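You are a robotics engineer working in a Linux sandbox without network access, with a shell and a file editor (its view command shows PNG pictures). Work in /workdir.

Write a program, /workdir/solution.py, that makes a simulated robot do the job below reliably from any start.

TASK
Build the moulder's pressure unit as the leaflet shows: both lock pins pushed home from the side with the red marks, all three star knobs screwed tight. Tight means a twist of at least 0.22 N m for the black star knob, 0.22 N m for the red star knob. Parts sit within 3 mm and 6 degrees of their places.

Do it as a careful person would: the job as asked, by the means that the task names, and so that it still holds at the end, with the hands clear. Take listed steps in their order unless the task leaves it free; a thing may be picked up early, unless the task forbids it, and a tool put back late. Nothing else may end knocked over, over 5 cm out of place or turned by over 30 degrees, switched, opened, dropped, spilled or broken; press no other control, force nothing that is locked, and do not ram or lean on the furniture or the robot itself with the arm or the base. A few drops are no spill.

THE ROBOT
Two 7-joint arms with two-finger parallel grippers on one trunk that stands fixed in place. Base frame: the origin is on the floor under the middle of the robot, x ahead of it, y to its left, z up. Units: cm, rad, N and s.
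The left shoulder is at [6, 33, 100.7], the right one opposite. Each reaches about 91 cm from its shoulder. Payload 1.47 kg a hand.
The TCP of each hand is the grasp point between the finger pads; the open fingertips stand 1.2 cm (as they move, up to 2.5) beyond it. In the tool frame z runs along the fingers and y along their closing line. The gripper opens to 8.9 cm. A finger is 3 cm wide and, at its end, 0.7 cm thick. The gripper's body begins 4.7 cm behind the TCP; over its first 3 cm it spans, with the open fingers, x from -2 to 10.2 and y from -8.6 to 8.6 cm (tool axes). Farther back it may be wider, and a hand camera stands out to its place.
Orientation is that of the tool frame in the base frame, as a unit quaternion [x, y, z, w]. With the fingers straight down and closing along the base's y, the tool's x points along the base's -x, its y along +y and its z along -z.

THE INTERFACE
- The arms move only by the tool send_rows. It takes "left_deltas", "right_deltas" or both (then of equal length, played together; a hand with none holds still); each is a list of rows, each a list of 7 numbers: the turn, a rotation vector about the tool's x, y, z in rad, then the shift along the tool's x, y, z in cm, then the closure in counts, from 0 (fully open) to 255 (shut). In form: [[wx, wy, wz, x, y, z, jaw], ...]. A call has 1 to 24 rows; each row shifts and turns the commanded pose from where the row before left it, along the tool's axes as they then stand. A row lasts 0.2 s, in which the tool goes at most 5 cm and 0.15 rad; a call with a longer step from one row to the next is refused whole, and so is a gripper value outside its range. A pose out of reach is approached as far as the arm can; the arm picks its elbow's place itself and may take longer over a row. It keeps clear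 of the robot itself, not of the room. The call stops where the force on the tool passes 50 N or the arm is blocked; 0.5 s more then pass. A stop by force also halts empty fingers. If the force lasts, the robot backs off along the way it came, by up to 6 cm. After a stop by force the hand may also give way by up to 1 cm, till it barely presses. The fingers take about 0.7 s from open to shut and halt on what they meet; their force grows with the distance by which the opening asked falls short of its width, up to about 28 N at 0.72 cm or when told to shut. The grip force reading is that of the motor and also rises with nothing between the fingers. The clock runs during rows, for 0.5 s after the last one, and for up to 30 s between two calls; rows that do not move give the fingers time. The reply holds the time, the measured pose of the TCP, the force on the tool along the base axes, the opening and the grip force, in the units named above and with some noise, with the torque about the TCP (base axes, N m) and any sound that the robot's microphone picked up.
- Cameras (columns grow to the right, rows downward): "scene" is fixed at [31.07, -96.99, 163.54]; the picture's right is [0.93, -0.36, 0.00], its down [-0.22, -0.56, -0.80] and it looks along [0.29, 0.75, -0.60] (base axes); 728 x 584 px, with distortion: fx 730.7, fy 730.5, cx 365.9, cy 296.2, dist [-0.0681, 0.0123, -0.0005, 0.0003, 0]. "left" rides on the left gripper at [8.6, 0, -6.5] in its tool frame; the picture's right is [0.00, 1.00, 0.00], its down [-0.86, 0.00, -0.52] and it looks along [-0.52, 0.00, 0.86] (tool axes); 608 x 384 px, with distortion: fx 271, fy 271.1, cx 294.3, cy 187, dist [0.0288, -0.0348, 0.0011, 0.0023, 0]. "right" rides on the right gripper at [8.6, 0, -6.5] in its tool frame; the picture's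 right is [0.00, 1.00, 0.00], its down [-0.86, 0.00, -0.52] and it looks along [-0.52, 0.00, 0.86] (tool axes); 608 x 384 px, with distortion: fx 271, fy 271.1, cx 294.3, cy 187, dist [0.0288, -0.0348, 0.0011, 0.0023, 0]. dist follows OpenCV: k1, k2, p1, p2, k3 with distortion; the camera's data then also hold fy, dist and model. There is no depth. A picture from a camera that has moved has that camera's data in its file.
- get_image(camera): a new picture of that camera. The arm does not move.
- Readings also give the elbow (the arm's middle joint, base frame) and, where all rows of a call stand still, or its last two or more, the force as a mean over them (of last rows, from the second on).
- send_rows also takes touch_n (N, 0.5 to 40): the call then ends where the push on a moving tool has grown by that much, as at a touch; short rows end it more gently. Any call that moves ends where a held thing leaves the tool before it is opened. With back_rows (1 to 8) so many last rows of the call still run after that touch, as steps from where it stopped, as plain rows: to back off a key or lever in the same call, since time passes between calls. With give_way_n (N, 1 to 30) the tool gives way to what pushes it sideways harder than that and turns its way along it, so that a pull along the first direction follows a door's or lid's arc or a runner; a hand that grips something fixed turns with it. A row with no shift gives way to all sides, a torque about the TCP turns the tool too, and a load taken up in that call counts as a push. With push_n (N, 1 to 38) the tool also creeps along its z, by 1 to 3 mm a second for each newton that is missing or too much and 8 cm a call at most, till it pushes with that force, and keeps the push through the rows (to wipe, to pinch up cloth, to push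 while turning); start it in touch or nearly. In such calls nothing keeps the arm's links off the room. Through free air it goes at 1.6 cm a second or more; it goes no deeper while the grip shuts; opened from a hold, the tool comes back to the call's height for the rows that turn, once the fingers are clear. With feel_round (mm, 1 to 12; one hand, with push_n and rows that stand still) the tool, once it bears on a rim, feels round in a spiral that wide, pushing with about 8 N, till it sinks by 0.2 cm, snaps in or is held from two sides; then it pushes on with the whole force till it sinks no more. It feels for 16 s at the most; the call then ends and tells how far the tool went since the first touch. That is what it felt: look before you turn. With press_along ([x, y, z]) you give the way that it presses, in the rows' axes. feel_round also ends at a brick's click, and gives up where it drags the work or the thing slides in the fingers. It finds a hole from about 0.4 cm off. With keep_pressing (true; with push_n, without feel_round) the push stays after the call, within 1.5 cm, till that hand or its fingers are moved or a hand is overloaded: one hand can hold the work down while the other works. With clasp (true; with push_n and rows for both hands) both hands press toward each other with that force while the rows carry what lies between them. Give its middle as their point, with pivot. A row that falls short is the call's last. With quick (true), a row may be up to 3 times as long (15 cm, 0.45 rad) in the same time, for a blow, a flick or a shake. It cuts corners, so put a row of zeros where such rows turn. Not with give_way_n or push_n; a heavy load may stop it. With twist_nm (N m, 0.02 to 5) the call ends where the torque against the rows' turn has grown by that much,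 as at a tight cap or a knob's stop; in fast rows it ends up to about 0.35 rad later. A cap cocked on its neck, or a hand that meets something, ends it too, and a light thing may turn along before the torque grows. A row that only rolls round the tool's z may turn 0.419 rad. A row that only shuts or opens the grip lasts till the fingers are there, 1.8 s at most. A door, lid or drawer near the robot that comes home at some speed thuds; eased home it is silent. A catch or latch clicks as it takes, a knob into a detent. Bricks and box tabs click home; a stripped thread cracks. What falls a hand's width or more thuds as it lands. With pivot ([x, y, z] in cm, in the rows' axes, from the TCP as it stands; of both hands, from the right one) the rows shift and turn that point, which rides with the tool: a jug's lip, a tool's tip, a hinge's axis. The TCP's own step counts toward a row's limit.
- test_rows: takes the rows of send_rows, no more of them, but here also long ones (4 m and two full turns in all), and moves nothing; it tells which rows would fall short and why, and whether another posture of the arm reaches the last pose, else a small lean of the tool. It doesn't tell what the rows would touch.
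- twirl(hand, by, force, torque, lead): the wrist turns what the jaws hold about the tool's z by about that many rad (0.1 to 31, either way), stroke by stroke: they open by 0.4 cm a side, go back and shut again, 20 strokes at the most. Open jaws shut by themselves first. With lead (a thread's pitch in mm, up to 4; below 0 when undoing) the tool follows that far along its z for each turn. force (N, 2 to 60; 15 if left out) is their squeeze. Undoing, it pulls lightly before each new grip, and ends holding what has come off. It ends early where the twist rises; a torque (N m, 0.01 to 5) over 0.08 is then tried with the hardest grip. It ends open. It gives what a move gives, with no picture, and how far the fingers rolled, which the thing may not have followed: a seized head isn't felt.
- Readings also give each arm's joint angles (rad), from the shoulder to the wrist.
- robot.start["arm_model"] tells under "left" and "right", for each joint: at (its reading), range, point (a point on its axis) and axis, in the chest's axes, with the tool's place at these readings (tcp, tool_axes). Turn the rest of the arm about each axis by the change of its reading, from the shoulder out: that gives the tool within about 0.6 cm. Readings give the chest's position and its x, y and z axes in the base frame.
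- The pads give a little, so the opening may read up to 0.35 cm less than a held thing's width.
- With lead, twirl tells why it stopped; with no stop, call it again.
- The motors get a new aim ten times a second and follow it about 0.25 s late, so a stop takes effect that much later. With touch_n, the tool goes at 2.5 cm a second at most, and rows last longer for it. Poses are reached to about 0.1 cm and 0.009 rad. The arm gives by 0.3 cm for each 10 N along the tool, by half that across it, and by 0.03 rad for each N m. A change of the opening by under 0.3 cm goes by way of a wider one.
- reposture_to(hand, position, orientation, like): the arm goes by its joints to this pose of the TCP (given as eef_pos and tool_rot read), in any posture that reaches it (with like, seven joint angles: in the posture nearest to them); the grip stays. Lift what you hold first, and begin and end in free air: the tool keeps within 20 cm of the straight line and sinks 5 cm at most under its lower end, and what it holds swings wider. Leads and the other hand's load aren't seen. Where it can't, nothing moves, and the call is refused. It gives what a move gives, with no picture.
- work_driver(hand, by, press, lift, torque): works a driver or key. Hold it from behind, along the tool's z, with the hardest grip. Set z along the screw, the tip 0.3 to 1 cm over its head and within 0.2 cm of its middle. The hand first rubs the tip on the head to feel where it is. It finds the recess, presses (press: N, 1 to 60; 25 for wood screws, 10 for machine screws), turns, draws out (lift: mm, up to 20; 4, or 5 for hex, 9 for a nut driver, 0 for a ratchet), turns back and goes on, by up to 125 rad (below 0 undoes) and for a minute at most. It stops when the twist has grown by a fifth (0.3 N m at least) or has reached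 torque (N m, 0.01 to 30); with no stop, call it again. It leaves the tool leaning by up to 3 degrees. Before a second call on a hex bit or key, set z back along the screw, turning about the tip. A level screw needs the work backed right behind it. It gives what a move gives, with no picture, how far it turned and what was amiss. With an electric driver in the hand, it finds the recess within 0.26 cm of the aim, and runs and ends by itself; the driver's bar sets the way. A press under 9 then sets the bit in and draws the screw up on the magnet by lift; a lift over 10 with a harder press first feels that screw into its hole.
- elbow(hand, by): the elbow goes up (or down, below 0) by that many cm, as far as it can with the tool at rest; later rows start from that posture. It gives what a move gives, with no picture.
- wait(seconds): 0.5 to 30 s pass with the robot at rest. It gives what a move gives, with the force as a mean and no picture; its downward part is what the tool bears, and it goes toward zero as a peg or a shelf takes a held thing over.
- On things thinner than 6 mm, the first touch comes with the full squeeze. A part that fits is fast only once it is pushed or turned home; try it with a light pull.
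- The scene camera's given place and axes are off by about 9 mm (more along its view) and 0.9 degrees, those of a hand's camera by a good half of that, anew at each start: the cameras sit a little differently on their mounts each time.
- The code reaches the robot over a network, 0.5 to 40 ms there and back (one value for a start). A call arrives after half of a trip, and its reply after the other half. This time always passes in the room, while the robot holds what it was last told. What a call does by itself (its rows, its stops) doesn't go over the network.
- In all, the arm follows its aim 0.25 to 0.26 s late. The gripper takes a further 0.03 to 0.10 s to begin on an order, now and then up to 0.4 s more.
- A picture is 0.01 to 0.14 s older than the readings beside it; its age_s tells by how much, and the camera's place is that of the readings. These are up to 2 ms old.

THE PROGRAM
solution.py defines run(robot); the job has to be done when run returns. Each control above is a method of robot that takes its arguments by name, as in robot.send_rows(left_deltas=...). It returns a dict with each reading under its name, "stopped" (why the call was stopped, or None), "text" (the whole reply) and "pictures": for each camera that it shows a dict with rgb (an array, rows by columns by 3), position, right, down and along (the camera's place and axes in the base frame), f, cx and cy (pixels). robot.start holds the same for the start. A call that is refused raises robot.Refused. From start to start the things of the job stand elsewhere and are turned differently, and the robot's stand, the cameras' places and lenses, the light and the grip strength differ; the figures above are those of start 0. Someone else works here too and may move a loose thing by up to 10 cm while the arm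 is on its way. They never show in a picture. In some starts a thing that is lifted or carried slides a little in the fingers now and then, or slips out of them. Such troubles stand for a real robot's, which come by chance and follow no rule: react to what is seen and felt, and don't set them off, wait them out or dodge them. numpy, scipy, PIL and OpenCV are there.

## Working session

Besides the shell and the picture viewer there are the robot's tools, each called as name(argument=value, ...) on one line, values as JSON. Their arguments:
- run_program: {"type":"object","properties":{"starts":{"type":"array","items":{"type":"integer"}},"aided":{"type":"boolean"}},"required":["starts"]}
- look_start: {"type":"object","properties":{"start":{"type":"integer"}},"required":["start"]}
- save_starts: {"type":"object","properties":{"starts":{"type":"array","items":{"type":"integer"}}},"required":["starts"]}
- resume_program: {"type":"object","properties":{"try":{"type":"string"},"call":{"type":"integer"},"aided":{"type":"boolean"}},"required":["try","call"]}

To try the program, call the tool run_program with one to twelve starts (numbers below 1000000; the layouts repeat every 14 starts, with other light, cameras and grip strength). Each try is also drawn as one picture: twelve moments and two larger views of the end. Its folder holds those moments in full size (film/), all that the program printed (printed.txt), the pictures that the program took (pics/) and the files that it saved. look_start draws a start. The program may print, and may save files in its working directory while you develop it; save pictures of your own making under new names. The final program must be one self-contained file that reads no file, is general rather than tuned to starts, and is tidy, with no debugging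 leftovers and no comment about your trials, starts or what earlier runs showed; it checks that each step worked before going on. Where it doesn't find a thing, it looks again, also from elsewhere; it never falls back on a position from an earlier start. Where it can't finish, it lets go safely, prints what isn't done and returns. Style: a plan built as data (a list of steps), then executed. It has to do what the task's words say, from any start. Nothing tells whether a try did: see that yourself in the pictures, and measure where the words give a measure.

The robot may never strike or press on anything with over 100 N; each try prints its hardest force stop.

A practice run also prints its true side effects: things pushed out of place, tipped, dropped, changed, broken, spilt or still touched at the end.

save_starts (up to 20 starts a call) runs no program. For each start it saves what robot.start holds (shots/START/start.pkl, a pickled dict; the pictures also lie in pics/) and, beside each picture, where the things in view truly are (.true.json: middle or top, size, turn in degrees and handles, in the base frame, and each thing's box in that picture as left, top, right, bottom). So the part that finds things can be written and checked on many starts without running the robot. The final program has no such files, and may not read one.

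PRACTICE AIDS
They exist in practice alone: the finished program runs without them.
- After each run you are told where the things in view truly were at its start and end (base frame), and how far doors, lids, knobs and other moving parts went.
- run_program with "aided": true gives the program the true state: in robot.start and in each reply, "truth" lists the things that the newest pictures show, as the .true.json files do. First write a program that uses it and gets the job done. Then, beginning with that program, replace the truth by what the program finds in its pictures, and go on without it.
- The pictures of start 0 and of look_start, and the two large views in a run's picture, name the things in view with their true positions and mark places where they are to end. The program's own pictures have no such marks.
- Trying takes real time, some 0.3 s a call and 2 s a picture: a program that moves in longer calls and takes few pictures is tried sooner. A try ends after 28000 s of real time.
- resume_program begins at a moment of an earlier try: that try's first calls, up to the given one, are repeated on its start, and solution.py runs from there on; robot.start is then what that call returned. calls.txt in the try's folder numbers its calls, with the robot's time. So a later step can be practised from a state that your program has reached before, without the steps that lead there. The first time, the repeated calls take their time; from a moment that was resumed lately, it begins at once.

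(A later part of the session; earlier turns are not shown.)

```bash
cd /workdir && cat src/h_job.py
```

```text
# ---------------------------------------------------------------- the work

SURVEY_Y = {"left": (42, 14), "right": (-30, -6)}
SNUG, TIGHT = 0.12, 0.32
KNOB_OPEN, KNOB_LIGHT = 5.4, 3.95
TRIES = 5
CARRY_STAGE = 10.0
PECKS = [(0, 0), (0, 0), *(radius * heading(angle)[:2] for radius in (0.15, 0.3) for angle in (0, 180, 60, 240, 120, 300))]


class Job:
    def __init__(self, robot):
        link = Link(robot)
        self.arms = [Arm(link, side) for side in ("left", "right")]
        self.scene = Scene()
        self.planner = Planner(self.scene)
        self.seated, self.last_seen = {}, {}

    # Getting about

    def nearest_first(self, point):
        return sorted(self.arms, key=lambda arm: np.linalg.norm(arm.shoulder - point))

    def go(self, arm, target):
        distance, angle = gap(arm.aim, target)
        if np.linalg.norm((target - arm.aim)[:2, 3]) > 2.5 or distance > 6 or angle > 15:
            top, over, joints = self.planner.route(arm, target)
            if gap(arm.aim, top)[0] > 0.1:
                arm.move(top, pace=1.5)
            stages = int(gap(arm.aim, over)[0] / CARRY_STAGE) + 1 if arm.held else 1
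            for posture in np.linspace(arm.joints, joints, stages + 1)[1:-1]:
                arm.swing(arm.forward(posture)[0][0], posture)
            arm.swing(over, joints)
        if max(gap(arm.aim, target)) > 0.02 and arm.creep(target, pace=1.0):
            raise Trouble(f"the {arm.side} hand met something on its way")

    def park(self, arm):
        if gap(arm.aim, arm.rest)[0] > 3:
            self.go(arm, arm.rest)

    def travel(self, arm, target):
        for other in self.arms:
            if other is not arm:
                self.park(other)
        self.go(arm, target)

    # Looking

    def view_from(self, arm, tool):
        self.travel(arm, tool)
        return arm.look()

    def survey(self, arm):
        """Views of the arm's half of the table."""
        outer, inner = SURVEY_Y[arm.side]
        arm.set_opening(FULL_OPENING)
        for x, y, tilt in ((57, outer, 35), (57, inner, 35), (68, inner, 45), (68, outer, 45)):
            lean = leaning((0, 0, 0), 0, tilt)
            yield self.view_from(arm, moved(lean, (x, y, 107) - (lean @ CAMERA)[:3, 3]))

    def views_of(self, arm, point, count):
        """Views of a point from different sides."""
        for tool in self.planner.viewpoints(arm, point)[:count]:
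            yield self.view_from(arm, tool)

    def take_stock(self):
        """Find the bed, how the cameras sit, the board and the parts."""
        scene, overview, close, pad = self.scene, [], [], None
        scene.bodies.clear()
        for arm in self.arms:
            arm.camera.local = CAMERA
            overview += self.survey(arm)
            pad = pad or scene.find_pad(overview)
            close += self.views_of(arm, pad.local[:3, 3] + BED_TOP * Z, 4)
        scene.bodies.append(scene.calibrate(overview + close, pad))
        scene.find_board(overview)
        scene.add_parts(overview)

    def lose(self, part):
        self.scene.bodies.remove(part)
        self.seated = {seat: other for seat, other in self.seated.items() if other is not part}
        self.last_seen[part.kind] = part.pose_in()

    def look_for(self, seat):
        """Find a missing part: round where it was last seen, then all over the table. It may be in its seat."""
        kind, host = seat.kind, self.scene.one(seat.host)
        last = self.last_seen.get(kind, host.pose_in())
        spot = np.r_[last[:2, 3], BOARD_TOP + 1]
        arms = self.nearest_first(spot)
        arms[0].set_opening(FULL_OPENING)
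        expected = [host.pose_in() @ seat.drawn_out(out) for out in np.arange(0, seat.depth, 0.8)]
        expected += [self.scene.board.local @ T for T in kind.holders]
        views, found, rating = [], None, 0
        for more in (self.views_of(arms[0], spot, 3), *map(self.survey, arms)):
            views += more
            self.scene.keep_up(views)
            found, rating = self.scene.search(kind, views, expected, favour=0)
            if LIKELY < rating < SURE:
                views += self.views_of(self.nearest_first(found.local[:3, 3])[0], apply(found.local, kind.shape.middle), 3)
                found, rating = self.scene.search(kind, views, [found.local], favour=0)
            if rating > CREDIBLE:
                break
        if rating < LIKELY:
            raise Trouble(f"a {kind.name} is nowhere to be seen")
        self.scene.bodies.append(found)
        out = seat.standing_out(inverse(host.pose_in()) @ found.local)
        if out is not None and out < seat.stays + SEATED:
            self.seated[seat] = found
            found.attach(host)

    def refind(self, part, view):
        """Fit a lying part to a close view; it may have been moved."""
        self.lose(part)
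        found, rating = self.scene.search(part.kind, [view], [part.local], near=part.local[:3, 3], rounds=1)
        if rating < CREDIBLE:
            raise Trouble(f"the {part.kind.name} is not where it was")
        part.local = found.local
        self.scene.keep_up([view])
        self.scene.bodies.append(part)

    def sight_unit(self, arm):
        view = arm.look()
        if self.scene.track_unit(view) < 0.3:
            self.scene.find_unit(list(self.views_of(arm, self.scene.one(BED).local[:3, 3], 3)))
            raise Trouble("the unit had to be found anew")
        return view

    def inspect(self, arm, seat, out):
        """Measure from pictures how far the part in a seat, thought to stand out by so much, does so."""
        part, measured = self.seated[seat], None
        part.local = expected = part.kind.nearest_like(seat.drawn_out(out), part.local)
        point = apply(part.pose_in(), part.kind.shape.centres[0])
        others = sorted(self.planner.viewpoints(arm, point), key=lambda tool: -self.scene.showing(part, (tool @ CAMERA)[:3, 3]))
        here = [arm.aim] if gap(arm.aim, part.pose_in())[0] < 18 else []
        for tool in here + others[:3]:
            self.travel(arm, tool)
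            view = self.sight_unit(arm)
            part.local = expected
            found = seat.standing_out(part.local) if self.scene.track_placed(view, part, seat) > 0.4 else None
            part.local = expected = part.kind.nearest_like(expected, part.local)
            measured = measured if found is None else found
            if found is not None and abs(found - out) < SEATED:
                self.scene.track_unit(view)
                return found
        if measured is None:
            self.lose(part)
            raise Trouble(f"the {part.kind.name} is not seen in its place")
        part.local = moved(expected, (out - measured) * seat.way)
        return measured

    # Handling

    def pick(self, carry):
        """Take hold of a part; returns False if it turns out to lie otherwise than planned."""
        arm, part, kind, planned = carry.arm, carry.part, carry.part.kind, carry.part.local
        arm.set_opening(carry.grips.width + carry.grips.gap)
        self.refind(part, self.view_from(arm, backed(planned @ carry.grip, STAND_OFF)))
        distance, angle = kind.misfit(part.local, planned)
        if distance > 0.6 or angle > 8:
            return False
        target = kind.nearest_like(part.local, planned) @ carry.grip
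        arm.creep(backed(target, 3), pace=1.0) or arm.creep(backed(target, 2), target)
        if gap(arm.tool, target)[0] > 0.35:
            raise Trouble(f"the fingers met something by the {kind.name}")
        arm.set_opening(0)
        if abs(arm.opening - carry.grips.width) > 0.4:
            self.lose(part)
            raise Trouble(f"the fingers missed the {kind.name}")
        slid = (inverse(arm.tool) @ target)[:3, 3] * [1, 0, 1]
        part.parent, part.local = arm, moved(inverse(target) @ part.local, slid)
        arm.held, arm.held_width = part, arm.opening
        return True

    def check_hold(self, arm):
        if abs(arm.opening - arm.held_width) > 0.5:
            raise Trouble(f"the {arm.held.kind.name} slipped from the fingers")

    def line_up(self, arm, seat, goal, doubtful):
        """Hold the part before its seat, and correct the goal from pictures till they agree with it."""
        part = arm.held
        for _ in range(5):
            ready = moved(goal, -(seat.depth - seat.short + 1.2) * self.scene.locate(seat)[1])
            high, low = ((self.planner.raised(arm, ready, rise) or [ready])[0] for rise in (6, 2))
            above = self.view_from(arm, high)
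            self.go(arm, low)
            self.check_hold(arm)
            view = arm.look() if seat.host is BOARD else self.sight_unit(arm)
            self.scene.track_held(view.against(above), part, doubtful)
            home = part.kind.nearest_like(self.scene.locate(seat)[0], goal @ part.local)
            distance, angle = gap(goal @ part.local, home)
            goal = home @ inverse(part.local)
            if distance < 0.3 and angle < 2:
                return goal
            if distance > 1 or angle > 6:
                goal = self.planner.goal(arm, seat)
            if goal is None:
                break
        raise Trouble(f"the {part.kind.name} cannot be lined up as it is held")

    def press_in(self, arm, seat, goal):
        """Bring the part in by touch; returns whether it went in, and draws it back if not."""
        way, depth = self.scene.locate(seat)[1], seat.depth - seat.short
        beyond = 0.0 if seat.short else 0.4

        def left():
            return (goal - arm.tool)[:3, 3] @ way

        if not arm.creep(moved(goal, -(depth + 0.5) * way), touch=4):
            arm.creep(moved(goal, -(depth + 0.2) * way), moved(goal, beyond * way), pace=0.25, touch=4)
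        if seat.host is not BOARD and left() > 0.2:
            arm.creep(moved(arm.tool, 0.6 * way), pace=0.1, touch=8)
            if 0.2 < left() < depth - 0.5:
                arm.creep(moved(arm.tool, (left() + beyond) * way), pace=0.2, touch=10)
        self.check_hold(arm)
        if seat.host is BOARD or left() < 0.3:
            return True
        arm.move(moved(arm.tool, (left() - depth - 1.2) * way), pace=0.5)
        return False

    def release(self, arm):
        part, arm.held = arm.held, None
        part.attach(None)
        arm.set_opening(arm.held_width + RELEASE_GAP)
        arm.move(backed(arm.aim, 1.5), backed(arm.aim, STAND_OFF), pace=1.5)
        return part

    def deliver(self, arm, seat, goal):
        """Put the part in the hand into a seat and let go."""
        for number, (ahead, aside) in enumerate(PECKS):
            goal = self.line_up(arm, seat, goal, doubtful=number == 3)
            across = frame((0, 0, 0), self.scene.locate(seat)[1], goal[:3, 1])
            if self.press_in(arm, seat, moved(goal, apply(across, (ahead, aside, 0)))):
                part = self.release(arm)
                if seat.lean:
                    part.local = part.kind.nearest_like(self.scene.board.local @ seat.home, part.local)
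                return part
        self.set_aside(arm)
        raise Trouble(f"the {seat.kind.name} does not go in")

    def set_aside(self, arm):
        """Lay what the hand holds on a free spot, or else on what is under it."""
        for stop in itertools.chain.from_iterable(self.planner.free_seats([arm], arm.held)):
            goal = self.planner.goal(arm, stop)
            if goal is not None:
                return self.deliver(arm, stop, goal)
        arm.creep(moved(arm.tool, (TABLE_TOP - arm.tool[2, 3]) * Z), touch=4)
        return self.lose(self.release(arm))

    def take_up(self, carry):
        taken = self.pick(carry)
        if taken:
            carry.arm.move(moved(carry.arm.aim, 2 * Z), pace=0.5)
        return taken

    def drag(self, carry):
        """Draw a part along by one end, and let that end down."""
        arm, offset = carry.arm, (carry.goal - carry.part.local @ carry.grip)[:3, 3]
        if self.pick(carry):
            arm.creep(moved(arm.tool, 0.2 * Z), moved(arm.tool, 0.2 * Z + offset), touch=8)
            arm.creep(moved(arm.tool, -1.3 * Z), pace=0.2, touch=3)
            self.lose(self.release(arm))

    def prepare(self, seat):
        """Have a part lie so that one carry brings it to the seat; returns that carry, or None if it is there."""
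        kind, scene = seat.kind, self.scene
        for _ in range(8):
            for arm in self.arms:
                if arm.held:
                    self.set_aside(arm)
            if not scene.loose(kind) or kind in self.last_seen and sum(body.kind is kind for body in scene.bodies) < kind.count:
                self.look_for(seat)
            if seat in self.seated:
                return None
            leg = self.planner.next_leg(self.arms, scene.loose(kind), seat)
            if leg.stop is seat:
                return leg.carry
            if leg.stop is None:
                self.drag(leg.carry)
            elif self.take_up(leg.carry):
                self.deliver(leg.carry.arm, leg.stop, leg.carry.goal)
        raise Trouble(f"there is no way to bring the {kind.name} to its place")

    def fetch(self, seat):
        """Get a part for the seat into a hand; returns the arm and its goal, or None if a part is there."""
        for arm in self.arms:
            if arm.held and arm.held.kind is seat.kind and (goal := self.planner.goal(arm, seat)) is not None:
                return arm, goal
        for _ in range(4):
            carry = self.prepare(seat)
            if carry is None or self.take_up(carry):
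                return carry and (carry.arm, carry.goal)
        raise Trouble(f"the {seat.kind.name} does not lie as it seemed to")

    # The steps

    def fit_part(self, seat):
        fetched = None if seat in self.seated else self.fetch(seat)
        if fetched:
            arm, goal = fetched
            part = self.seated[seat] = self.deliver(arm, seat, goal)
            part.attach(self.scene.one(seat.host))
            if self.inspect(arm, seat, seat.stays) > seat.stays + SEATED and seat.kind is not PIN:
                self.lose(part)
                raise Trouble(f"the {part.kind.name} is stuck on its way")

    def push_pin(self, seat, push):
        """Push a pin with shut fingers; returns how far it then stands out by feel. A pin's head sags, so that its
        tip may catch on the far wall: the fingers rise as they push."""
        arm, out = push.arm, max(seat.standing_out(self.seated[seat].local) or 0, 0)
        arm.set_opening(0)
        self.travel(arm, backed(moved(push.goal, -(out + 1) * self.scene.locate(seat)[1]), STAND_OFF))
        self.sight_unit(arm)
        goal, way = self.scene.one(BED).local @ seat.home @ push.grip, self.scene.locate(seat)[1]
        if arm.creep(moved(goal, -(out + 1) * way), pace=1.0):
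            raise Trouble("the fingers met something by the pin")
        for aside in (0, 0.25, -0.25, 0):
            low, high = moved(goal, -(out + 0.3) * way - 0.2 * Z), moved(goal, (0.8 - out) * way + 0.2 * Z + aside * np.cross(way, Z))
            if not arm.creep(low, high, pace=0.15, touch=8) and out > 0.3:
                arm.creep(moved(goal, 0.5 * way), pace=0.15, touch=8)
            out = (goal - arm.tool)[:3, 3] @ way
            arm.move(moved(arm.tool, -0.6 * way))
            if out < 0.35:
                break
        arm.move(backed(arm.aim, STAND_OFF), pace=1.5)
        return max(out - 0.1, 0)

    def lock(self, seat):
        """Put a pin in, and push it with shut fingers till it is seen to be home."""
        self.fit_part(seat)
        pin = self.seated[seat]
        out = seat.standing_out(pin.local)
        if out is None or out < SEATED:
            out = self.inspect(self.nearest_first(pin.pose_in()[:3, 3])[0], seat, 0)
        for _ in range(2):
            if out > SEATED / 2 and (push := self.planner.push(self.arms, pin, seat)):
                out = self.inspect(push.arm, seat, self.push_pin(seat, push))
        if out > SEATED:
            raise Trouble("the pin is not home")

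    def run_down(self, arm, start, thread):
        """Turn a knob with light strokes down so much thread, till it is snug."""
        sunk, advance = 0.0, PITCH * STROKE / (2 * np.pi)
        for _ in range(12):
            arm.set_opening(KNOB_LIGHT)
            snug = arm.roll(STROKE, 0.4, advance, twist_nm=SNUG)
            sunk = min(sunk + advance, thread)
            arm.set_opening(KNOB_OPEN)
            arm.roll_back(moved(start, -sunk * Z))
            if snug:
                return

    def tighten(self, arm):
        """Turn a knob in small steps with a hard grip till it resists enough; returns whether it did."""
        free = arm.twist()
        arm.set_opening(0)
        twist = 0.0
        for _ in range(40):
            arm.roll(0.05 if twist > 0.15 else 0.1, 0.03)
            twist = arm.twist() - free
            if twist > TIGHT:
                break
        arm.set_opening(KNOB_OPEN)
        return twist > TIGHT

    def fasten(self, seat):
        """Put a knob on its stud and screw it tight."""
        self.fit_part(seat)
        knob = self.seated[seat]
        arm, start = self.planner.over_knob(self.arms, apply(knob.pose_in(), 2 * Z))
        arm.set_opening(KNOB_OPEN)
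        self.travel(arm, backed(start, STAND_OFF))
        before = knob.pose_in()
        self.sight_unit(arm)
        start = moved(start, (knob.pose_in() - before)[:3, 3])
        if arm.creep(backed(start, 2.5), pace=1.0) or arm.creep(backed(start, 2.0), start):
            raise Trouble("the fingers met something by the knob")
        self.run_down(arm, start, KNOB_THREAD + min(seat.standing_out(knob.local) or 0, 0))
        tight = self.tighten(arm)
        arm.move(backed(arm.aim, STAND_OFF), pace=1.5)
        if self.inspect(arm, seat, -KNOB_THREAD) > SEATED - KNOB_THREAD or not tight:
            raise Trouble(f"the {knob.kind.name} is not tight")

    def recover(self):
        """After trouble: note what has left the fingers, and draw empty hands back."""
        self.arms[0].link.call("wait", seconds=1.0)
        for arm in self.arms:
            if arm.held and abs(arm.opening - arm.held_width) > 0.5:
                print(f"The {arm.held.kind.name} has left the fingers.")
                self.lose(arm.held)
                arm.held = None
            if not arm.held and self.planner.room(arm.tool, arm.opening, extra=2.0) < 1:
                arm.set_opening(min(arm.opening + RELEASE_GAP, FULL_OPENING))
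                arm.follow(backed(arm.aim, STAND_OFF), pace=1.0)

    def attempt(self, step):
        for number in range(TRIES):
            try:
                if number:
                    self.recover()
                step.action(self, *step.arguments)
                return True
            except Exception as trouble:
                print(f"{step.name}: {trouble}")
        return False

    def withdraw(self):
        for arm in self.arms:
            try:
                self.recover()
                if arm.held:
                    self.set_aside(arm)
                self.park(arm)
            except Trouble as trouble:
                print(f"The {arm.side} hand is not clear: {trouble}")


# ---------------------------------------------------------------- the plan


@dataclass
class Step:
    name: str
    action: object
    arguments: tuple = ()


def steps(name, action, seats):
    return [Step(name if len(seats) == 1 else f"{name} {number + 1}", action, (seat,)) for number, seat in enumerate(seats)]


ENDS = (SOCKET_X, -SOCKET_X)
STUD_ABOVE_BAR = UPRIGHT_TOP - SHOULDER
PIN_SEATS = [Seat(PIN, BED, shift(x, -SOCKET_FACE - PIN_HEAD, PIN_HEIGHT) @ turn(X, -90), PIN_LENGTH - PIN_HEAD, 1.7, Y) for x in ENDS]
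BAR_SEAT = Seat(BAR, BED, shift(z=BED_TOP + SHOULDER), STUD_ABOVE_BAR)
PLAN = [
    Step("look over the table", Job.take_stock),
    Step("lay the bridge bar ready", Job.prepare, (BAR_SEAT,)),
    *steps("stand upright", Job.fit_part, [Seat(UPRIGHT, BED, shift(x, 0, BED_TOP), SOCKET_TOP - BED_TOP) for x in ENDS]),
    *steps("push in lock pin", Job.lock, PIN_SEATS),
    *steps("put on side guide", Job.fit_part, [Seat(GUIDE, BED, shift(x, 0, BED_TOP), DOWEL_TOP - BED_TOP) for x in (DOWEL_X, -DOWEL_X)]),
    *steps("lay in the pressure plate", Job.fit_part, [Seat(PLATE, BED, shift(z=PLATE_HEIGHT), 0.6)]),
    *steps("put on the gap sleeve", Job.fit_part, [Seat(SLEEVE, PLATE, shift(z=BOSS_TOP), PLATE_TOP - BOSS_TOP)]),
    *steps("put on the bridge bar", Job.fit_part, [BAR_SEAT]),
    *steps("put on washer", Job.fit_part, [Seat(WASHER, BAR, shift(x, 0, BAR_THICKNESS), STUD_ABOVE_BAR - BAR_THICKNESS, 0.5) for x in ENDS]),
    *steps("screw on black star knob", Job.fasten, [Seat(BLACK_KNOB, BAR, shift(x, 0, STUD_ABOVE_BAR - KNOB_LEAD_IN), KNOB_LEAD_IN) for x in ENDS]),
    *steps("screw on the red star knob", Job.fasten, [Seat(RED_KNOB, BAR, shift(z=BAR_THICKNESS + KNOB_THREAD), KNOB_LEAD_IN)]),
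    *steps("check lock pin", Job.lock, PIN_SEATS),
]


def run(robot):
    job = Job(robot)
    for number, step in enumerate(PLAN):
        if not job.attempt(step):
            print("Not done:", "; ".join(later.name for later in PLAN[number:]))
            break
    else:
        print("The pressure unit is built.")
    job.withdraw()
```

```bash
cd /workdir && cat src/g_planner.py
```

```text
# ---------------------------------------------------------------- choosing grips and paths

RELEASE_GAP, STAND_OFF = 1.0, 6.0
HANDY, LEAST_ROOM, GRAZE = 2.5, 0.35, 0.1
COST = operator.attrgetter("cost")
STROKE = 5.2
ASIDE = (0, -0.7, 0.7, -1.1, 1.1)


@dataclass(eq=False)
class Grips:
    """Ways to hold a part across one width: tool poses in the part's frame, and what speaks against each.
    The fingers come to the part opened by gap."""
    width: float
    poses: np.ndarray
    costs: np.ndarray
    gap: float = 1.8


def grips(width, closing, centres, depths, alongs=(0,), rolls=(0,), spins=(0,), cost=0.0, gap=1.8):
    """All leans of the fingers round some points of a part; deep and square grips near the first point cost least."""
    poses, costs = [], []
    for spin, centre, roll, tilt, depth, along in itertools.product(spins, centres, rolls, range(-180, 180, 10), depths, alongs):
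        lean = turn(Z, spin) @ frame(centre, X if closing[2] else -Z, closing) @ turn(X, roll) @ turn(Y, tilt)
        poses.append(lean @ shift(along, 0, depth - tip_reach(width)))
        costs.append(cost + 0.5 * (depths[0] - depth) / max(depths[0], 0.5) + 0.4 * along ** 2 + abs(roll) / 15 + 0.1 * math.dist(centre, centres[0]))
    return Grips(width, np.array(poses), np.array(costs), gap)


def on_axis(*heights):
    return [(0, 0, z) for z in heights]


def bar_grips(offsets, most_strain):
    """The bar may lie at the edge of reach, so the fingers may be rolled round it and bite with their corners.
    It swings unless they bear on enough of it, near its middle."""
    poses, costs = [], []
    for x, roll, tilt, bite in itertools.product(offsets, range(-21, 22, 3), range(-50, 51, 10), (1.4, 1.0, 0.85, 0.7, 0.6, 0.5)):
        (sin_roll, sin_tilt), (cos_roll, cos_tilt) = np.abs(np.sin(np.radians([roll, tilt]))), np.cos(np.radians([roll, tilt]))
        strain = (abs(x) + 0.5) * max(sin_tilt * cos_tilt / bite, 1 / 3)
        if strain < most_strain:
            sink = (bite - 0.5 + 1.65 * sin_roll) / cos_roll - 1.5 * sin_tilt
            lean = frame((x, 0, 0.5), -Z, Y) @ turn(X, roll) @ shift(np.clip(tilt / 25, -1, 1), 0, sink) @ turn(Y, tilt)
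            poses.append(lean @ shift(z=-tip_reach(3.3)))
            costs.append(2 / bite - 2.4 + 1.2 * strain + abs(roll) / 30)
    return Grips(3.3, np.array(poses), np.array(costs), 1.1)


def usual_grips(kind):
    if kind is UPRIGHT:
        return [grips(width, closing, on_axis(6.0), (1.3, 0.6), ASIDE[:3]) for width, closing in ((1.8, X), (2.6, Y))]
    if kind is PIN:
        return [grips(1.4, Y, on_axis(0.6), (0.9, 0.6, 0.35), ASIDE)]
    if kind is GUIDE:
        return [grips(1.6, X, [(0, y, 1.6) for y in (0, -2, 2, -3, 3, -4, 4)], (1.2, 0.7, 0.3), rolls=(0, -10, 10))]
    if kind is PLATE:
        return [grips(2.37, Y, on_axis(3.0), (0.9, 0.5, 0.2), ASIDE[:3], spins=range(0, 180, 15))]
    if kind is SLEEVE:
        return [grips(1.8, Y, on_axis(1.5), (1.0, 0.6, 0.3), ASIDE)]
    if kind is BAR:
        return [bar_grips((0, -1, 1, -2, 2), 1.3)]
    if kind is WASHER:
        return [grips(2.6, Y, on_axis(0.25), (0.6, 0.35, 0.15, 0.03), ASIDE)]
    return [grips(4.15, Y, on_axis(2.0), (1.2, 0.7, 0.4), (0, -0.5, 0.5)), grips(2.0, Y, on_axis(0.6), (0.7, 0.4), ASIDE[1:], cost=0.5)]


def other_grips(kind):
    """Grips for a part that lies awkwardly."""
    if kind is UPRIGHT:
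        return [grips(width, closing, on_axis(5, 6.3, 3.5, 2, 1), (1.0, 0.5, 0.1), ASIDE) for width, closing in ((1.8, X), (2.6, Y))]
    if kind is PIN:
        return [grips(0.56, Y, on_axis(2.9, 3.7, 4.5), (0.6, 0.3, 0.15), ASIDE, cost=1),
                *(grips(5.3, closing, on_axis(2.65), (0.6, 0.25), ASIDE[:3], cost=1) for closing in (Z, -Z))]
    if kind is GUIDE:
        return [grips(2.18, Z, [(0, y, 1.09) for y in (0, -2, 2, -3.5, 3.5, -4.7, 4.7, -5.7, 5.7)], (0.6, 0.2, -0.2, -0.5))]
    if kind is PLATE:
        return [grips(0.75, Y, on_axis(6.5, 7.5), (1.2, 0.6), spins=range(0, 180, 15), cost=1)]
    if kind is SLEEVE:
        return [grips(SLEEVE_LENGTH, Z, on_axis(SLEEVE_LENGTH / 2), (0.7, 0.3), ASIDE[:3], cost=1)]
    return [bar_grips((-3, 3, -4, 4), 1.7)] if kind is BAR else []


@functools.cache
def grips_for(kind):
    """The usual grips; then, at more cost, the others, and all of them with the fingers barely open."""
    usual, other = usual_grips(kind), other_grips(kind)
    return usual + [replace(g, costs=g.costs + 1.5) for g in other] + [replace(g, costs=g.costs + 2.5, gap=0.6) for g in usual + other]


@functools.cache
def pushes():
    """Tool poses, in a pin's frame, in which the shut fingers touch its head from behind with their foremost edge.
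    They touch it low, lest they ride over it and tip it."""
    poses, costs = [], []
    for spin, lean, low in itertools.product((0, 90, 180, 270), range(0, 61, 5), (0.35, 0.15, -0.05)):
        edge = shift(x=-low) @ frame((0, 0, 0), -X, Y) @ turn(Y, lean)
        poses.append(edge @ shift(-0.8 if spin % 180 else -1.5, 0, -tip_reach(0)) @ turn(Z, spin))
        costs.append(2 * (0.35 - low) + abs(lean - 15) / 40)
    return Grips(0.1, np.array(poses), np.array(costs))


@functools.cache
def hand_points(opening, corners_only=False):
    """Points on the hand, and the room that each should keep: the more, the farther from the fingertips, and most
    before the lens."""
    shapes = (finger_shape(opening), 0.6), (housing_shape(), 1.2)
    signs = np.array([[1, 1, 1], [1, -1, 1], [-1, 1, 1], [-1, -1, 1]])
    points = np.vstack([(s.centres[~s.round, None] + s.halves[~s.round, None] * signs).reshape(-1, 3) if corners_only
                        else s.skin(spacing) for s, spacing in shapes])
    wanted = np.interp(-points[:, 2], [-1, 0, 4.7, 12, 24], [0.45, 0.5, 1.2, 1.5, 3.0])
    return np.vstack([points, apply(CAMERA, 0.5 * Z)]), np.append(wanted, 6.0)


def backed(tool, distance):
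    return tool @ shift(z=-distance)


def cheapest(rough, exact, most=100, best=(np.inf, None)):
    """The cost and result of the best choice; exact(index) gives both, and a cost no lower than the rough one."""
    for index in np.argsort(rough)[:most]:
        if rough[index] >= best[0]:
            break
        best = min(best, exact(index), key=FIRST)
    return best


@dataclass
class Carry:
    """How an arm takes a part (grip: the tool in the part's frame) and how its tool stands when the part is home."""
    cost: float
    arm: Arm
    part: Body
    grips: Grips
    grip: np.ndarray
    goal: np.ndarray


@dataclass
class Leg:
    """A carry on a part's way, to its own seat or to a stopover; with no stop, the part is dragged."""
    cost: float
    stop: Seat
    carry: Carry


class Planner:
    def __init__(self, scene):
        self.scene = scene
        self.picks = {}

    def room(self, tools, opening, skip=None, load=None, extra=0.0):
        """The least room round the hand and its load at the tool poses, as a share of what they should keep."""
        points, wanted = hand_points(round(opening, 1))
        if load is not None:
            points = np.vstack([points, apply(load.local, load.kind.skin)])
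            wanted = np.pad(wanted, (0, len(load.kind.skin)), constant_values=1.0)
        return (self.scene.distance(apply_each(np.reshape(tools, (-1, 4, 4)), points) + GRAZE * Z, skip) / (wanted + extra)).min()

    def awkwardness(self, arm, tools, width, gap):
        """What speaks against each tool pose: its lean, the arm's stretch, and things near the hand."""
        flat = tools.reshape(-1, 4, 4)
        lift, roll = np.degrees(np.arcsin(flat[:, 2, :2].clip(-1, 1))).T
        spare = arm.spare_reach(flat)
        wrist = angle_between(np.cross(Z, flat[:, :3, 1]), (flat[:, :3, 3] - arm.shoulder) * [1, 1, 0])
        costs = ((lift - 20) / 35) ** 2 + (roll / 25) ** 2 + (np.maximum(4 - spare, 0) / 4) ** 2 + (wrist / 160) ** 4
        possible = np.flatnonzero((flat[:, 2, 2] < -0.3) & (spare > 0.5) & (np.abs(roll) < 40))
        points, wanted = hand_points(round(width + gap, 1), True)
        points = apply_each(flat[possible], points + (tip_reach(width) - tip_reach(width + gap)) * Z)
        room = (self.scene.distance(points + GRAZE * Z) / wanted).min(1)
        result = np.full(len(flat), np.inf)
        result[possible] = costs[possible] + np.where(room < LEAST_ROOM, np.inf, np.maximum(0, 1 - room))
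        result[possible] += 0.15 * self.scene.behind_board(points).max(1)
        return result.reshape(tools.shape[:-2])

    def best_pose(self, arm, tools, rough, width, gap, path, part=None, most=6):
        """The cost and index of the best tool pose that the arm reaches, and can come to or leave along a path of
        shifts with the fingers at width, and along its z with the fingers opened by gap. Strikes out poses that fail."""
        def exact(index):
            tool = tools[index]
            holding = [moved(tool, offset) for offset in (np.zeros(3), *path)]
            leaving = [backed(tool, share * STAND_OFF) for share in (0, 0.25, 0.6, 1)]
            room = self.room(leaving, width + gap)
            if room < LEAST_ROOM or self.room(holding, width, part) < 0 or not arm.solve([tool, holding[-1], leaving[-1]])[1].all():
                rough[index] = np.inf
            return rough[index] + 0.6 * max(0, 0.9 - room), index

        return cheapest(rough, exact, most)

    def seat_poses(self, seat):
        """The poses in which a part is let go at a seat, and shifts back from there along its way."""
        place, way = self.scene.locate(seat)
        return place @ seat.kind.alike, [-share * (seat.depth + 1 - seat.short) * way for share in (0.5, 1)]

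    def pick_costs(self, arm, part, choices):
        """The tool poses of some grips on a part as it lies, by grip and by like turn, and what speaks against each."""
        key = arm, choices, part.local.tobytes()
        if key not in self.picks:
            level = frame(part.local[:3, 3], part.local[:3, 2], np.cross(Z, part.local[:3, 2]) + 0.05 * Y)
            tools = (level if part.kind.round else part.local) @ part.kind.alike @ choices.poses[:, None]
            self.picks[key] = tools, self.awkwardness(arm, tools, choices.width, choices.gap)
        return self.picks[key]

    def carry(self, arms, part, seat, limit=np.inf):
        """The best way to bring a part to a seat in one grip, at less cost than the limit; or None."""
        (homes, path), best = self.seat_poses(seat), (limit, None)
        for choices, arm in itertools.product(grips_for(part.kind), arms):
            if choices.costs.min() >= best[0]:
                continue
            (picks, pick_costs), places = self.pick_costs(arm, part, choices), homes @ choices.poses[:, None]
            usable = choices.costs + pick_costs.min(1) < best[0]
            place_costs = np.full(places.shape[:2], np.inf)
            with self.scene.without(part):
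                place_costs[usable] = self.awkwardness(arm, places[usable], choices.width, RELEASE_GAP)

            def exact(g):
                pick_cost, i = self.best_pose(arm, picks[g], pick_costs[g], choices.width, choices.gap, [2 * Z], part)
                if i is not None:
                    with self.scene.without(part):
                        place_cost, j = self.best_pose(arm, places[g], place_costs[g], choices.width, RELEASE_GAP, path)
                    if j is not None:
                        cost = choices.costs[g] + pick_cost + place_cost
                        return cost, Carry(cost, arm, part, choices, inverse(part.local) @ picks[g, i], places[g, j])
                return np.inf, None

            best = cheapest(choices.costs + pick_costs.min(1) + place_costs.min(1), exact, best=best)
        return best[1]

    def goal(self, arm, seat):
        """The best tool pose in which the part in the hand is at a seat, or None."""
        homes, path = self.seat_poses(seat)
        tools = homes @ inverse(arm.held.local)
        rough = self.awkwardness(arm, tools, arm.held_width, RELEASE_GAP)
        index = self.best_pose(arm, tools, rough, arm.held_width, RELEASE_GAP, path)[1]
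        return None if index is None else tools[index]

    def push(self, arms, pin, seat):
        """The best way to push a pin home with shut fingers, or None."""
        home, way = pin.parent.pose_in() @ seat.home, self.scene.locate(seat)[1]
        choices, found = pushes(), []
        path = [-back * way for back in (1.5, seat.short + 1.5)]
        tools = (home @ PIN.alike @ choices.poses[:, None]).reshape(-1, 4, 4)
        for arm in arms:
            with self.scene.without(pin):
                rough = self.awkwardness(arm, tools, choices.width, 0) + np.repeat(choices.costs, len(PIN.alike))
                cost, index = self.best_pose(arm, tools, rough, choices.width, 0, path, most=48)
            if index is not None:
                found.append(Carry(cost, arm, pin, choices, inverse(home) @ tools[index], tools[index]))
        return min(found, key=COST, default=None)

    def over_knob(self, arms, centre):
        """The arm and tool pose, as upright as can be, from which a knob's star can be turned far."""
        for tilt in range(0, 19, 3):
            tools = [backed(leaning(centre, arm.bearing(centre), tilt), tip_reach(4.15) - 1.0) for arm in arms]
            spare = [arm.spare_reach(np.array([tool, backed(tool, STAND_OFF)])).min() for arm, tool in zip(arms, tools)]
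            if max(spare) > 0.7:
                return arms[np.argmax(spare)], tools[np.argmax(spare)] @ turn(Z, -np.degrees(STROKE / 2))
        raise Trouble("the knob is out of reach")

    def free_seats(self, arms, part):
        """Seats on the board with room for the part and a hand: a list for each way of lying and spot, the handiest first."""
        kind, board = part.kind, self.scene.board.local
        skins = {body: apply(inverse(board) @ body.pose_in(), body.kind.skin) for body in self.scene.bodies if body is not part}
        things = KDTree(np.vstack([*skins.values(), BOARD.skin[BOARD.skin[:, 2] > 0]])[:, :2])
        spots = np.stack(np.meshgrid(np.arange(-36, 37, 2.0), np.arange(-12, 13, 2.0), [0]), -1).reshape(-1, 3)
        places, by_bed = apply(board, spots), KDTree(skins[self.scene.one(BED)]).query(spots)[0]
        stretch = np.abs([np.linalg.norm((places - arm.shoulder)[:, :2], axis=1) - 62 for arm in arms])
        rough = 0.2 * stretch.min(0) + 0.1 * stretch.max(0) + np.maximum(0, 9 - by_bed) + 0.05 * np.linalg.norm(places - part.pose_in()[:3, 3], axis=1)
        for rest in kind.rests:
            lays = np.array([turn(Z, yaw) @ kind.lying(rest) for yaw in range(0, rest[2], 45)])
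            outlines = spots[:, None, None, :2] + apply_each(lays, spread_out(kind.skin, 40))[..., :2]
            free = things.query(outlines)[0].min(2)
            costs = rough[:, None] + np.where(free > 1, 3 * np.maximum(0, 4 - free), np.inf)
            for _ in range(4):
                best = costs.min(1).argmin()
                yield [Seat(kind, BOARD, moved(lay, spots[best]), 0, lean=lean)
                       for lay in lays[costs[best] < costs[best].min() + 5] for lean in kind.leans]
                costs[np.linalg.norm(spots - spots[best], axis=1) < 8] = np.inf

    def onward_cost(self, arms, part, lay, seat, limit):
        """What the carry to a seat would cost if the part lay otherwise."""
        lay, part.local = part.local, lay
        carry = self.carry(arms, part, seat, limit)
        part.local = lay
        return carry.cost if carry else np.inf

    def drags(self, arms, bar, seat):
        """Legs that draw the bar lengthwise by its leading end, to where its middle is easier to hold."""
        ends, top = bar_grips((-11.5, -10, 10, 11.5), 9), BAR.skin[BAR.skin[:, 2] > 0.9]
        tools = (bar.local @ BAR.alike @ ends.poses[:, None]).reshape(-1, 4, 4)
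        for arm, slide in itertools.product(arms, (-16, -12, -8, 8, 12, 16)):
            offset = slide * bar.local[:3, 0] * [1, 1, 0]
            if self.scene.distance(apply(bar.local, top) + offset + 0.15 * Z, bar).min() > 0.9:
                rough = self.awkwardness(arm, tools, ends.width, ends.gap) + np.repeat(ends.costs, len(BAR.alike))
                rough[(tools - bar.local)[:, :3, 3] @ offset < 0] = np.inf
                cost, index = self.best_pose(arm, tools, rough, ends.width, ends.gap, [offset / 2, offset], bar, 200)
                if index is not None:
                    onward = self.onward_cost(arms, bar, moved(bar.local, offset - 0.3 * Z), seat, np.inf)
                    carry = Carry(cost, arm, bar, ends, inverse(bar.local) @ tools[index], moved(tools[index], offset))
                    yield Leg(onward + 0.2 * cost - 1.5, None, carry)

    def shove(self, arms, part):
        """The best way to push a part with shut fingers to where it has more room, or None."""
        scene, choices, skin = self.scene, pushes(), apply(part.local, part.kind.skin)
        things = np.vstack([apply(body.pose_in(), body.kind.skin) for body in scene.bodies if body is not part])
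        things = KDTree(things[things[:, 2] > skin[:, 2].min() + 0.3, :2])
        lengthwise = np.linalg.svd((skin - skin.mean(0))[:, :2], full_matrices=False)[2][0]
        angles = np.r_[yaw_of(scene.one(BED).local) + np.arange(0, 360, 30), np.degrees(math.atan2(*lengthwise[::-1])) + np.arange(0, 360, 90)]
        offsets = np.array([length * heading(angle) for angle in angles for length in (2, 4, 7)])

        def drawback(offset):
            end = skin.mean(0) + offset
            track = skin + np.linspace(0, 1, 12)[1:, None, None] * offset + 0.3 * Z
            if scene.distance(track, part).min() < -0.15 or end[0] < min(WORKSPACE[0, 0] + 7, skin[:, 0].mean()):
                return np.inf
            room = np.minimum(things.query((skin + offset)[:, :2])[0], 3)
            stretch = min(np.linalg.norm((end - arm.shoulder)[:2]) for arm in arms)
            return 12 - 2 * room.mean() - 2 * room.min() + 0.1 * np.linalg.norm(offset) + 0.5 * max(0, stretch - 70)

        rough = np.array([drawback(offset) for offset in offsets])

        def exact(index):
            way = unit(offsets[index])
            across, found = np.cross(way, Z), []
            strip = skin[np.abs((skin - skin.mean(0)) @ across) < 0.8]
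            rear = strip[strip @ way < (strip @ way).min() + 0.3].mean(0)
            starts = [frame(rear - back * way + aside * across, way, across) @ turn(Z, roll)
                      for back, aside, roll in itertools.product((0.6, 1.2), (0, -0.6, 0.6), (0, -20, 20))]
            tools = (np.array(starts)[:, None] @ choices.poses).reshape(-1, 4, 4)
            path = [share * (offsets[index] + 0.8 * way) for share in (0.25, 0.5, 0.75, 1)]
            for arm in arms:
                costs = self.awkwardness(arm, tools, choices.width, 0) + np.tile(choices.costs, len(starts))
                cost, i = self.best_pose(arm, tools, costs, choices.width, 0, path, part, 30)
                if i is not None:
                    cost = rough[index] + 0.3 * cost
                    found.append((cost, Carry(cost, arm, part, choices, inverse(part.local) @ tools[i], moved(tools[i], path[-1]))))
            return min(found, key=FIRST, default=(np.inf, None))

        return cheapest(rough, exact, 24)[1]

    def stopovers(self, arms, part, seat, limit):
        """Legs that carry a part to a free spot, to be taken anew from there; the handiest first."""
        for stops in self.free_seats(arms, part):
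            carries = {stop: carry for stop in stops if (carry := self.carry(arms, part, stop, limit + 1))}
            for stop, carry in sorted(carries.items(), key=lambda item: item[1].cost):
                yield Leg(max(self.onward_cost(arms, part, self.scene.board.local @ stop.home, seat, min(limit, 2 * HANDY)), carry.cost - 1), stop, carry)

    def next_leg(self, arms, parts, seat):
        """The best next leg for one of the parts on its way to a seat."""
        self.picks.clear()
        direct = min(filter(None, (self.carry(arms, part, seat) for part in parts)), key=COST, default=None)
        part, best = (direct.part, Leg(direct.cost - 1.5, seat, direct)) if direct else (parts[0], Leg(np.inf, None, None))
        if best.cost > HANDY and part.kind is BAR:
            best = min([best, *self.drags(arms, part, seat)], key=COST)
        detours = itertools.islice(self.stopovers(arms, part, seat, best.cost), 16)
        while best.cost > HANDY + 0.5 * (best.stop is not seat) and (leg := next(detours, None)):
            best = min(best, leg, key=COST) if best.carry else leg
        best.carry = best.carry or self.shove(arms, part)
        if best.carry is None:
            raise Trouble(f"there is no way to take the {part.kind.name}")
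        return best

    def raised(self, arm, tool, rise, like=None):
        """A reachable pose so far above the tool, drawn back as far as is needed; and its joint angles."""
        inward = unit((arm.shoulder - tool[:3, 3]) * [1, 1, 0])
        tools = np.array([moved(tool, rise * Z + back * inward) for back in np.linspace(0, 0.8 * rise, 7)])
        joints, reached = arm.solve(tools, like)
        depth = self.scene.behind_board(apply_each(tools, hand_points(FULL_OPENING, True)[0])).max(1)
        index = np.argmin(np.where(reached, depth + 0.01 * np.arange(7), np.inf))
        return (tools[index], joints[index]) if reached.any() else None

    def route(self, arm, target):
        """A pose to rise to, and a pose with its joint angles to swing to from there, above the target."""
        rises = (0, 3, 6, 10, 14, 19)
        starts = [self.raised(arm, arm.aim, rise, arm.joints) for rise in rises]
        ends = [self.raised(arm, target, rise) for rise in rises]
        floor = BOARD_TOP + (3.0 if arm.held else 7.0)
        for a, b in sorted(itertools.product(range(len(rises)), repeat=2), key=sum):
            if starts[a] and ends[b]:
                path = arm.forward(np.linspace(starts[a][1], ends[b][1], 30))[0]
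                low = apply_each(path, hand_points(round(arm.opening, 1), True)[0])[..., 2].min()
                if low > floor and all(self.room(part, arm.opening, load=arm.held, extra=1.8) > 1 for part in (path[[0, -1]], path)):
                    return starts[a][0], *ends[b]
        raise Trouble(f"the {arm.side} arm has no free path")

    def viewpoints(self, arm, point):
        """Tool poses from which the camera sees a point from different sides."""
        found = []
        for bearing, tilt in ((0, 12), (-65, 35), (65, 35), (0, 52), (-35, 48), (35, 48)):
            lean = leaning((0, 0, 0), arm.bearing(point) + bearing, tilt)
            camera = lean @ CAMERA
            tools = np.array([moved(lean, point - distance * camera[:3, 2] - camera[:3, 3]) for distance in (27, 29, 32)])
            found += [tool for tool in tools[arm.solve(tools)[1]] if self.room(tool, FULL_OPENING, extra=2.0) > 1][:1]
        return found
```

```bash
cd /workdir && cat src/c_parts.py
```

```text
# ---------------------------------------------------------------- the parts (cm, origin under their middle)

TABLE_TOP, BOARD_TOP = 74.0, 75.0
SEATED = 0.28
BED_TOP, SOCKET_TOP, SOCKET_FACE, SOCKET_X, PIN_HEIGHT = 1.3, 4.0, 1.75, 10.0, 2.65
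DOWEL_X, DOWEL_Y, DOWEL_TOP = 5.95, 4.5, 2.8
SHOULDER, UPRIGHT_TOP = 7.5, 10.5
PLATE_HEIGHT, BOSS_TOP, PLATE_TOP = 2.9, 3.55, 8.4
PIN_HEAD, PIN_LENGTH = 1.23, 5.4
SLEEVE_LENGTH, BAR_THICKNESS, WASHER_THICKNESS = 2.28, 1.0, 0.5
KNOB_HUB, KNOB_TOP, KNOB_LEAD_IN, KNOB_THREAD, PITCH = 1.35, 2.6, 0.75, 0.75, 0.125
UPRIGHT_STANDS, PIN_CRADLES, WASHER_PEGS = ((19, -10), (25.5, -10)), ((31.5, -8), (36.5, -8)), ((20, 11), (26.5, 11))


def board_shape():
    s = Shape(1.5).paint("blue").box((80, 33), -1, 0, trust=(0, 0, 1))
    for (x, y), side in itertools.product(UPRIGHT_STANDS, (-1, 1)):
        s.solid((0.45, 3.8), 0, 1.0, (x + 1.28 * side, y)).solid((3.0, 0.45), 0, 1.0, (x, y + 1.68 * side))
    for spot in PIN_CRADLES:
        s.solid((1.3, 3.0), 0, 1.05, spot)
    for spot in WASHER_PEGS:
        s.solid((1.6, 1.6), 0, 0.7, spot, True).solid((0.6, 0.6), 0, 1.3, spot, True)
    for x in (-6.0, 6.0):
        s.solid((0.8, 4.0), 0, 1.0, (x, 12))
    return s


def pad_shape():
    return Shape(0.5).paint("beige").box((9.97, 15.05), 0, 1.48, trust=(0, 0, 1.5))


def bed_shape():
    s = pad_shape().paint("grey").solid((24, 14.97), 0, BED_TOP)
    for side in (-1, 1):
        corners = [(5 * side, -7.485), (12 * side, -7.485), (12 * side, 7.485), (5 * side, 7.485)]
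        for a, b in zip(corners, corners[1:]):
            s.line((*a, BED_TOP), (*b, BED_TOP), 0.4)
        s.paint("red").box((3.42, 1.79), 1.0, 1.34, (9.52 * side, -6.14), (0, 0, 1.5))
        s.paint(None).box((2.69, 2 * SOCKET_FACE), BED_TOP, SOCKET_TOP, (SOCKET_X * side, 0), (0.3, 0.5, 0.5))
        for y in (-DOWEL_Y, DOWEL_Y):
            s.cylinder(0.68, BED_TOP, DOWEL_TOP, (DOWEL_X * side, y), (0, 0.5, 0))
    return s


def upright_shape():
    s = Shape().paint("slate").box((1.8, 2.6), 0, SHOULDER, trust=(0.3, 1, 1))
    hole, across = Shape().ring(0.66, -1.3).ring(0.66, 1.3), shift(z=PIN_HEIGHT - BED_TOP) @ turn(X, 90)
    s.edge(apply(across, hole.edge_points), hole.edge_ways @ across[:3, :3].T, 0.8)
    return s.paint("steel").cylinder(0.8, SHOULDER, UPRIGHT_TOP, trust=(0, 0.7, 0.3))


def pin_shape():
    s = Shape(0.25).paint("orange").cylinder(1.4, 0, PIN_HEAD, trust=(1, 1, 1))
    return s.paint("steel").cylinder(0.56, PIN_HEAD, PIN_LENGTH - 0.1, trust=(0, 0.7, 0.3))


def guide_shape():
    s = Shape().paint("green").box((1.6, 13), 0, 2.18)
    for y, z in itertools.product((-DOWEL_Y, DOWEL_Y), (0, 2.18)):
        s.ring(0.82, z, (0, y))
    return s


def plate_shape():
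    s = Shape().paint("white").box((13.6, 11), 0.66, 1.75, trust=(1, 1, 1)).box((10.3, 11), 0, 0.66, trust=(0.5, 0.5, 0))
    s.paint(None).cylinder(4.5, 1.7, 1.84, trust=(0, 0, 1)).cylinder(2.37, 1.75, BOSS_TOP, trust=(0, 0.7, 0.5))
    return s.cylinder(0.75, BOSS_TOP, PLATE_TOP, trust=(0, 0.7, 0.3))


def sleeve_shape():
    s = Shape(0.25).paint("brass").cylinder(1.8, 0, SLEEVE_LENGTH, trust=(0.8, 1, 0.8))
    return s.ring(0.84, 0, trust=0.5).ring(0.84, SLEEVE_LENGTH, trust=0.5)


def bar_shape():
    s = Shape(0.5).paint("silver").box((24, 3.23), 0, BAR_THICKNESS)
    for x, z in itertools.product((-SOCKET_X, 0, SOCKET_X), (0, BAR_THICKNESS)):
        s.ring(0.88, z, (x, 0), 1.3)
    return s


def washer_shape():
    return Shape(0.25).paint("white").cylinder(2.6, 0, WASHER_THICKNESS).ring(0.87, 0).ring(0.87, WASHER_THICKNESS)


def knob_shape(colour):
    s = Shape(0.25).paint(colour).solid((3.4, 3.4), KNOB_HUB, KNOB_TOP, is_round=True)
    for lobe in range(7):
        s.cylinder(0.9, KNOB_HUB, KNOB_TOP, 1.69 * heading(lobe * 360 / 7)[:2], (0, 0.5, 0))
    s.ring(4.3, KNOB_TOP, lobes=7, depth=0.42).ring(4.3, KNOB_HUB, trust=0.6, lobes=7, depth=0.42)
    s.cylinder(2.0, 0, KNOB_HUB, trust=(0.7, 0.7, 0)).ring(1.3, 0, trust=1.5)
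    return s.paint("steel").cylinder(1.6, KNOB_TOP - 0.1, 2.75, trust=(0, 0, 1.5))


@dataclass(eq=False)
class Kind:
    """A kind of thing.

    rests: the ways it can lie, the handiest first, as (tilt, lift above the ground, yaws till it looks alike).
    alike: the turns after which it serves the same. holders: its poses in the board's holders.
    spins, slides: turns about its axis and shifts to try when its edges are matched.
    leans: how it may be set down on an edge.
    """
    name: str
    shape: Shape
    count: int
    rests: list
    alike: np.ndarray
    holders: tuple = ()
    spins: tuple = (0,)
    slides: tuple = ()
    leans: tuple = (0,)

    def __post_init__(self):
        self.colour = self.shape.colours[0]
        self.skin = self.shape.skin(0.6 if self.shape.radius < 20 else 4.0)
        self.round = len(self.alike) > 4

    def nearest_like(self, T, other):
        """Of the poses that serve as well as T, the one nearest to the other."""
        poses = T @ self.alike
        best = poses[np.einsum("nij,ij->n", poses[:, :3, :3], other[:3, :3]).argmax()]
        return frame(best[:3, 3], best[:3, 2], other[:3, 1]) if self.round else best

    def misfit(self, T, other):
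        """How far apart (cm, degrees) two poses of it are in effect."""
        middle = pose(self.shape.middle * Z)
        return gap(self.nearest_like(T, other) @ middle, other @ middle)

    def righted(self, poses):
        """The poses, the right way up if the thing is the same on both sides."""
        over = (poses[:, 2, 2] < 0) & (len(self.shape.centres) == 1)
        return np.where(over[:, None, None], poses @ shift(z=self.shape.high[2]) @ OVER, poses)

    def lying(self, rest):
        """Its pose at rest on the ground, over the origin."""
        tilt, lift, _ = rest
        return moved(tilt, -apply(tilt, self.shape.centres[0]) * [1, 1, 0] + (lift - apply(tilt, self.skin)[:, 2].min()) * Z)


def turns(count, over=None):
    """So many even turns about z; and as many upside down, for a thing of a given height."""
    upright = np.array([turn(Z, 360 * k / count) for k in range(count)])
    return upright if over is None else np.vstack([upright, upright @ shift(z=over) @ OVER])


FLAT, OVER = np.eye(4), turn(Y, 180)
KNOB_RESTS = [(FLAT, 0, 1), (turn(Y, 51), 0.15, 360), (turn(Y, 90), 0, 360), (OVER, 0, 1)]
BOARD = Kind("board", board_shape(), 1, [(FLAT, 0, 180)], turns(1))
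PAD = Kind("pad", pad_shape(), 1, [(FLAT, 0, 180)], turns(2))
BED = Kind("bed", bed_shape(), 1, [(FLAT, 0, 360)], turns(1))
UPRIGHT = Kind("upright", upright_shape(), 2, [(FLAT, 0, 180), (turn(Y, 90), 0, 360), (turn(X, 90), 0, 360)], turns(2),
               tuple(shift(*spot) for spot in UPRIGHT_STANDS))
PIN = Kind("lock pin", pin_shape(), 2, [(turn(Y, 96), 0, 360), (FLAT, 0, 1)], turns(24),
           tuple(shift(x, y - 3.27, 1.3) @ turn(X, -90) for x, y in PIN_CRADLES))
GUIDE = Kind("side guide", guide_shape(), 2, [(FLAT, 0, 180), (turn(X, 90), 0, 180), (turn(Y, 90), 0, 180)], turns(2, 2.18),
             slides=tuple(np.outer(np.arange(-4, 4.1, 0.8), Y)))
PLATE = Kind("pressure plate", plate_shape(), 1, [(FLAT, 0, 180)], turns(2))
SLEEVE = Kind("gap sleeve", sleeve_shape(), 1, [(FLAT, 0, 1), (turn(Y, 90), 0, 180)], turns(24, SLEEVE_LENGTH))
BAR = Kind("bridge bar", bar_shape(), 1, [(FLAT, 0, 180)], turns(2), (shift(0, 12, 1.0),),
           slides=tuple(np.outer(np.arange(-8, 8.1, 0.8), X)), leans=(0, 14, -14))
WASHER = Kind("washer", washer_shape(), 2, [(FLAT, 0, 1)], turns(24), tuple(shift(*spot, 0.7) for spot in WASHER_PEGS))
BLACK_KNOB = Kind("black star knob", knob_shape("black"), 2, KNOB_RESTS, turns(24), spins=(0, 17, 34))
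RED_KNOB = Kind("red star knob", knob_shape("red"), 1, KNOB_RESTS, turns(24), spins=(0, 17, 34))
PARTS = (PLATE, BAR, GUIDE, UPRIGHT, PIN, RED_KNOB, BLACK_KNOB, WASHER, SLEEVE)


@dataclass(eq=False)
class Seat:
    """A place for a kind of part on a host. It goes in by depth along a way, and is let go so far short of home,
    leaning so many degrees about its x."""
    kind: Kind
    host: Kind
    home: np.ndarray
    depth: float
    short: float = 0.0
    way: np.ndarray = field(default_factory=lambda: -Z)
    lean: float = 0.0

    @property
    def let_go(self):
        rise = self.kind.shape.high[1] * abs(np.sin(np.radians(self.lean)))
        return moved(self.home @ turn(X, self.lean), -(self.short + rise) * self.way)

    @property
    def stays(self):
        """How far out the part stays when it is let go: it drops home unless the way is level."""
        return 0.0 if self.way[2] else self.short

    def drawn_out(self, out):
        return moved(self.home, -out * self.way)

    def standing_out(self, T):
        """How far a part at pose T on the host stands out of the seat; None if it is not in line with it."""
        out = (self.home - self.kind.nearest_like(T, self.home))[:3, 3] @ self.way
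        distance, angle = self.kind.misfit(T, self.drawn_out(out))
        return out if distance < SEATED and angle < max(5, 15 / self.kind.shape.radius) else None
```

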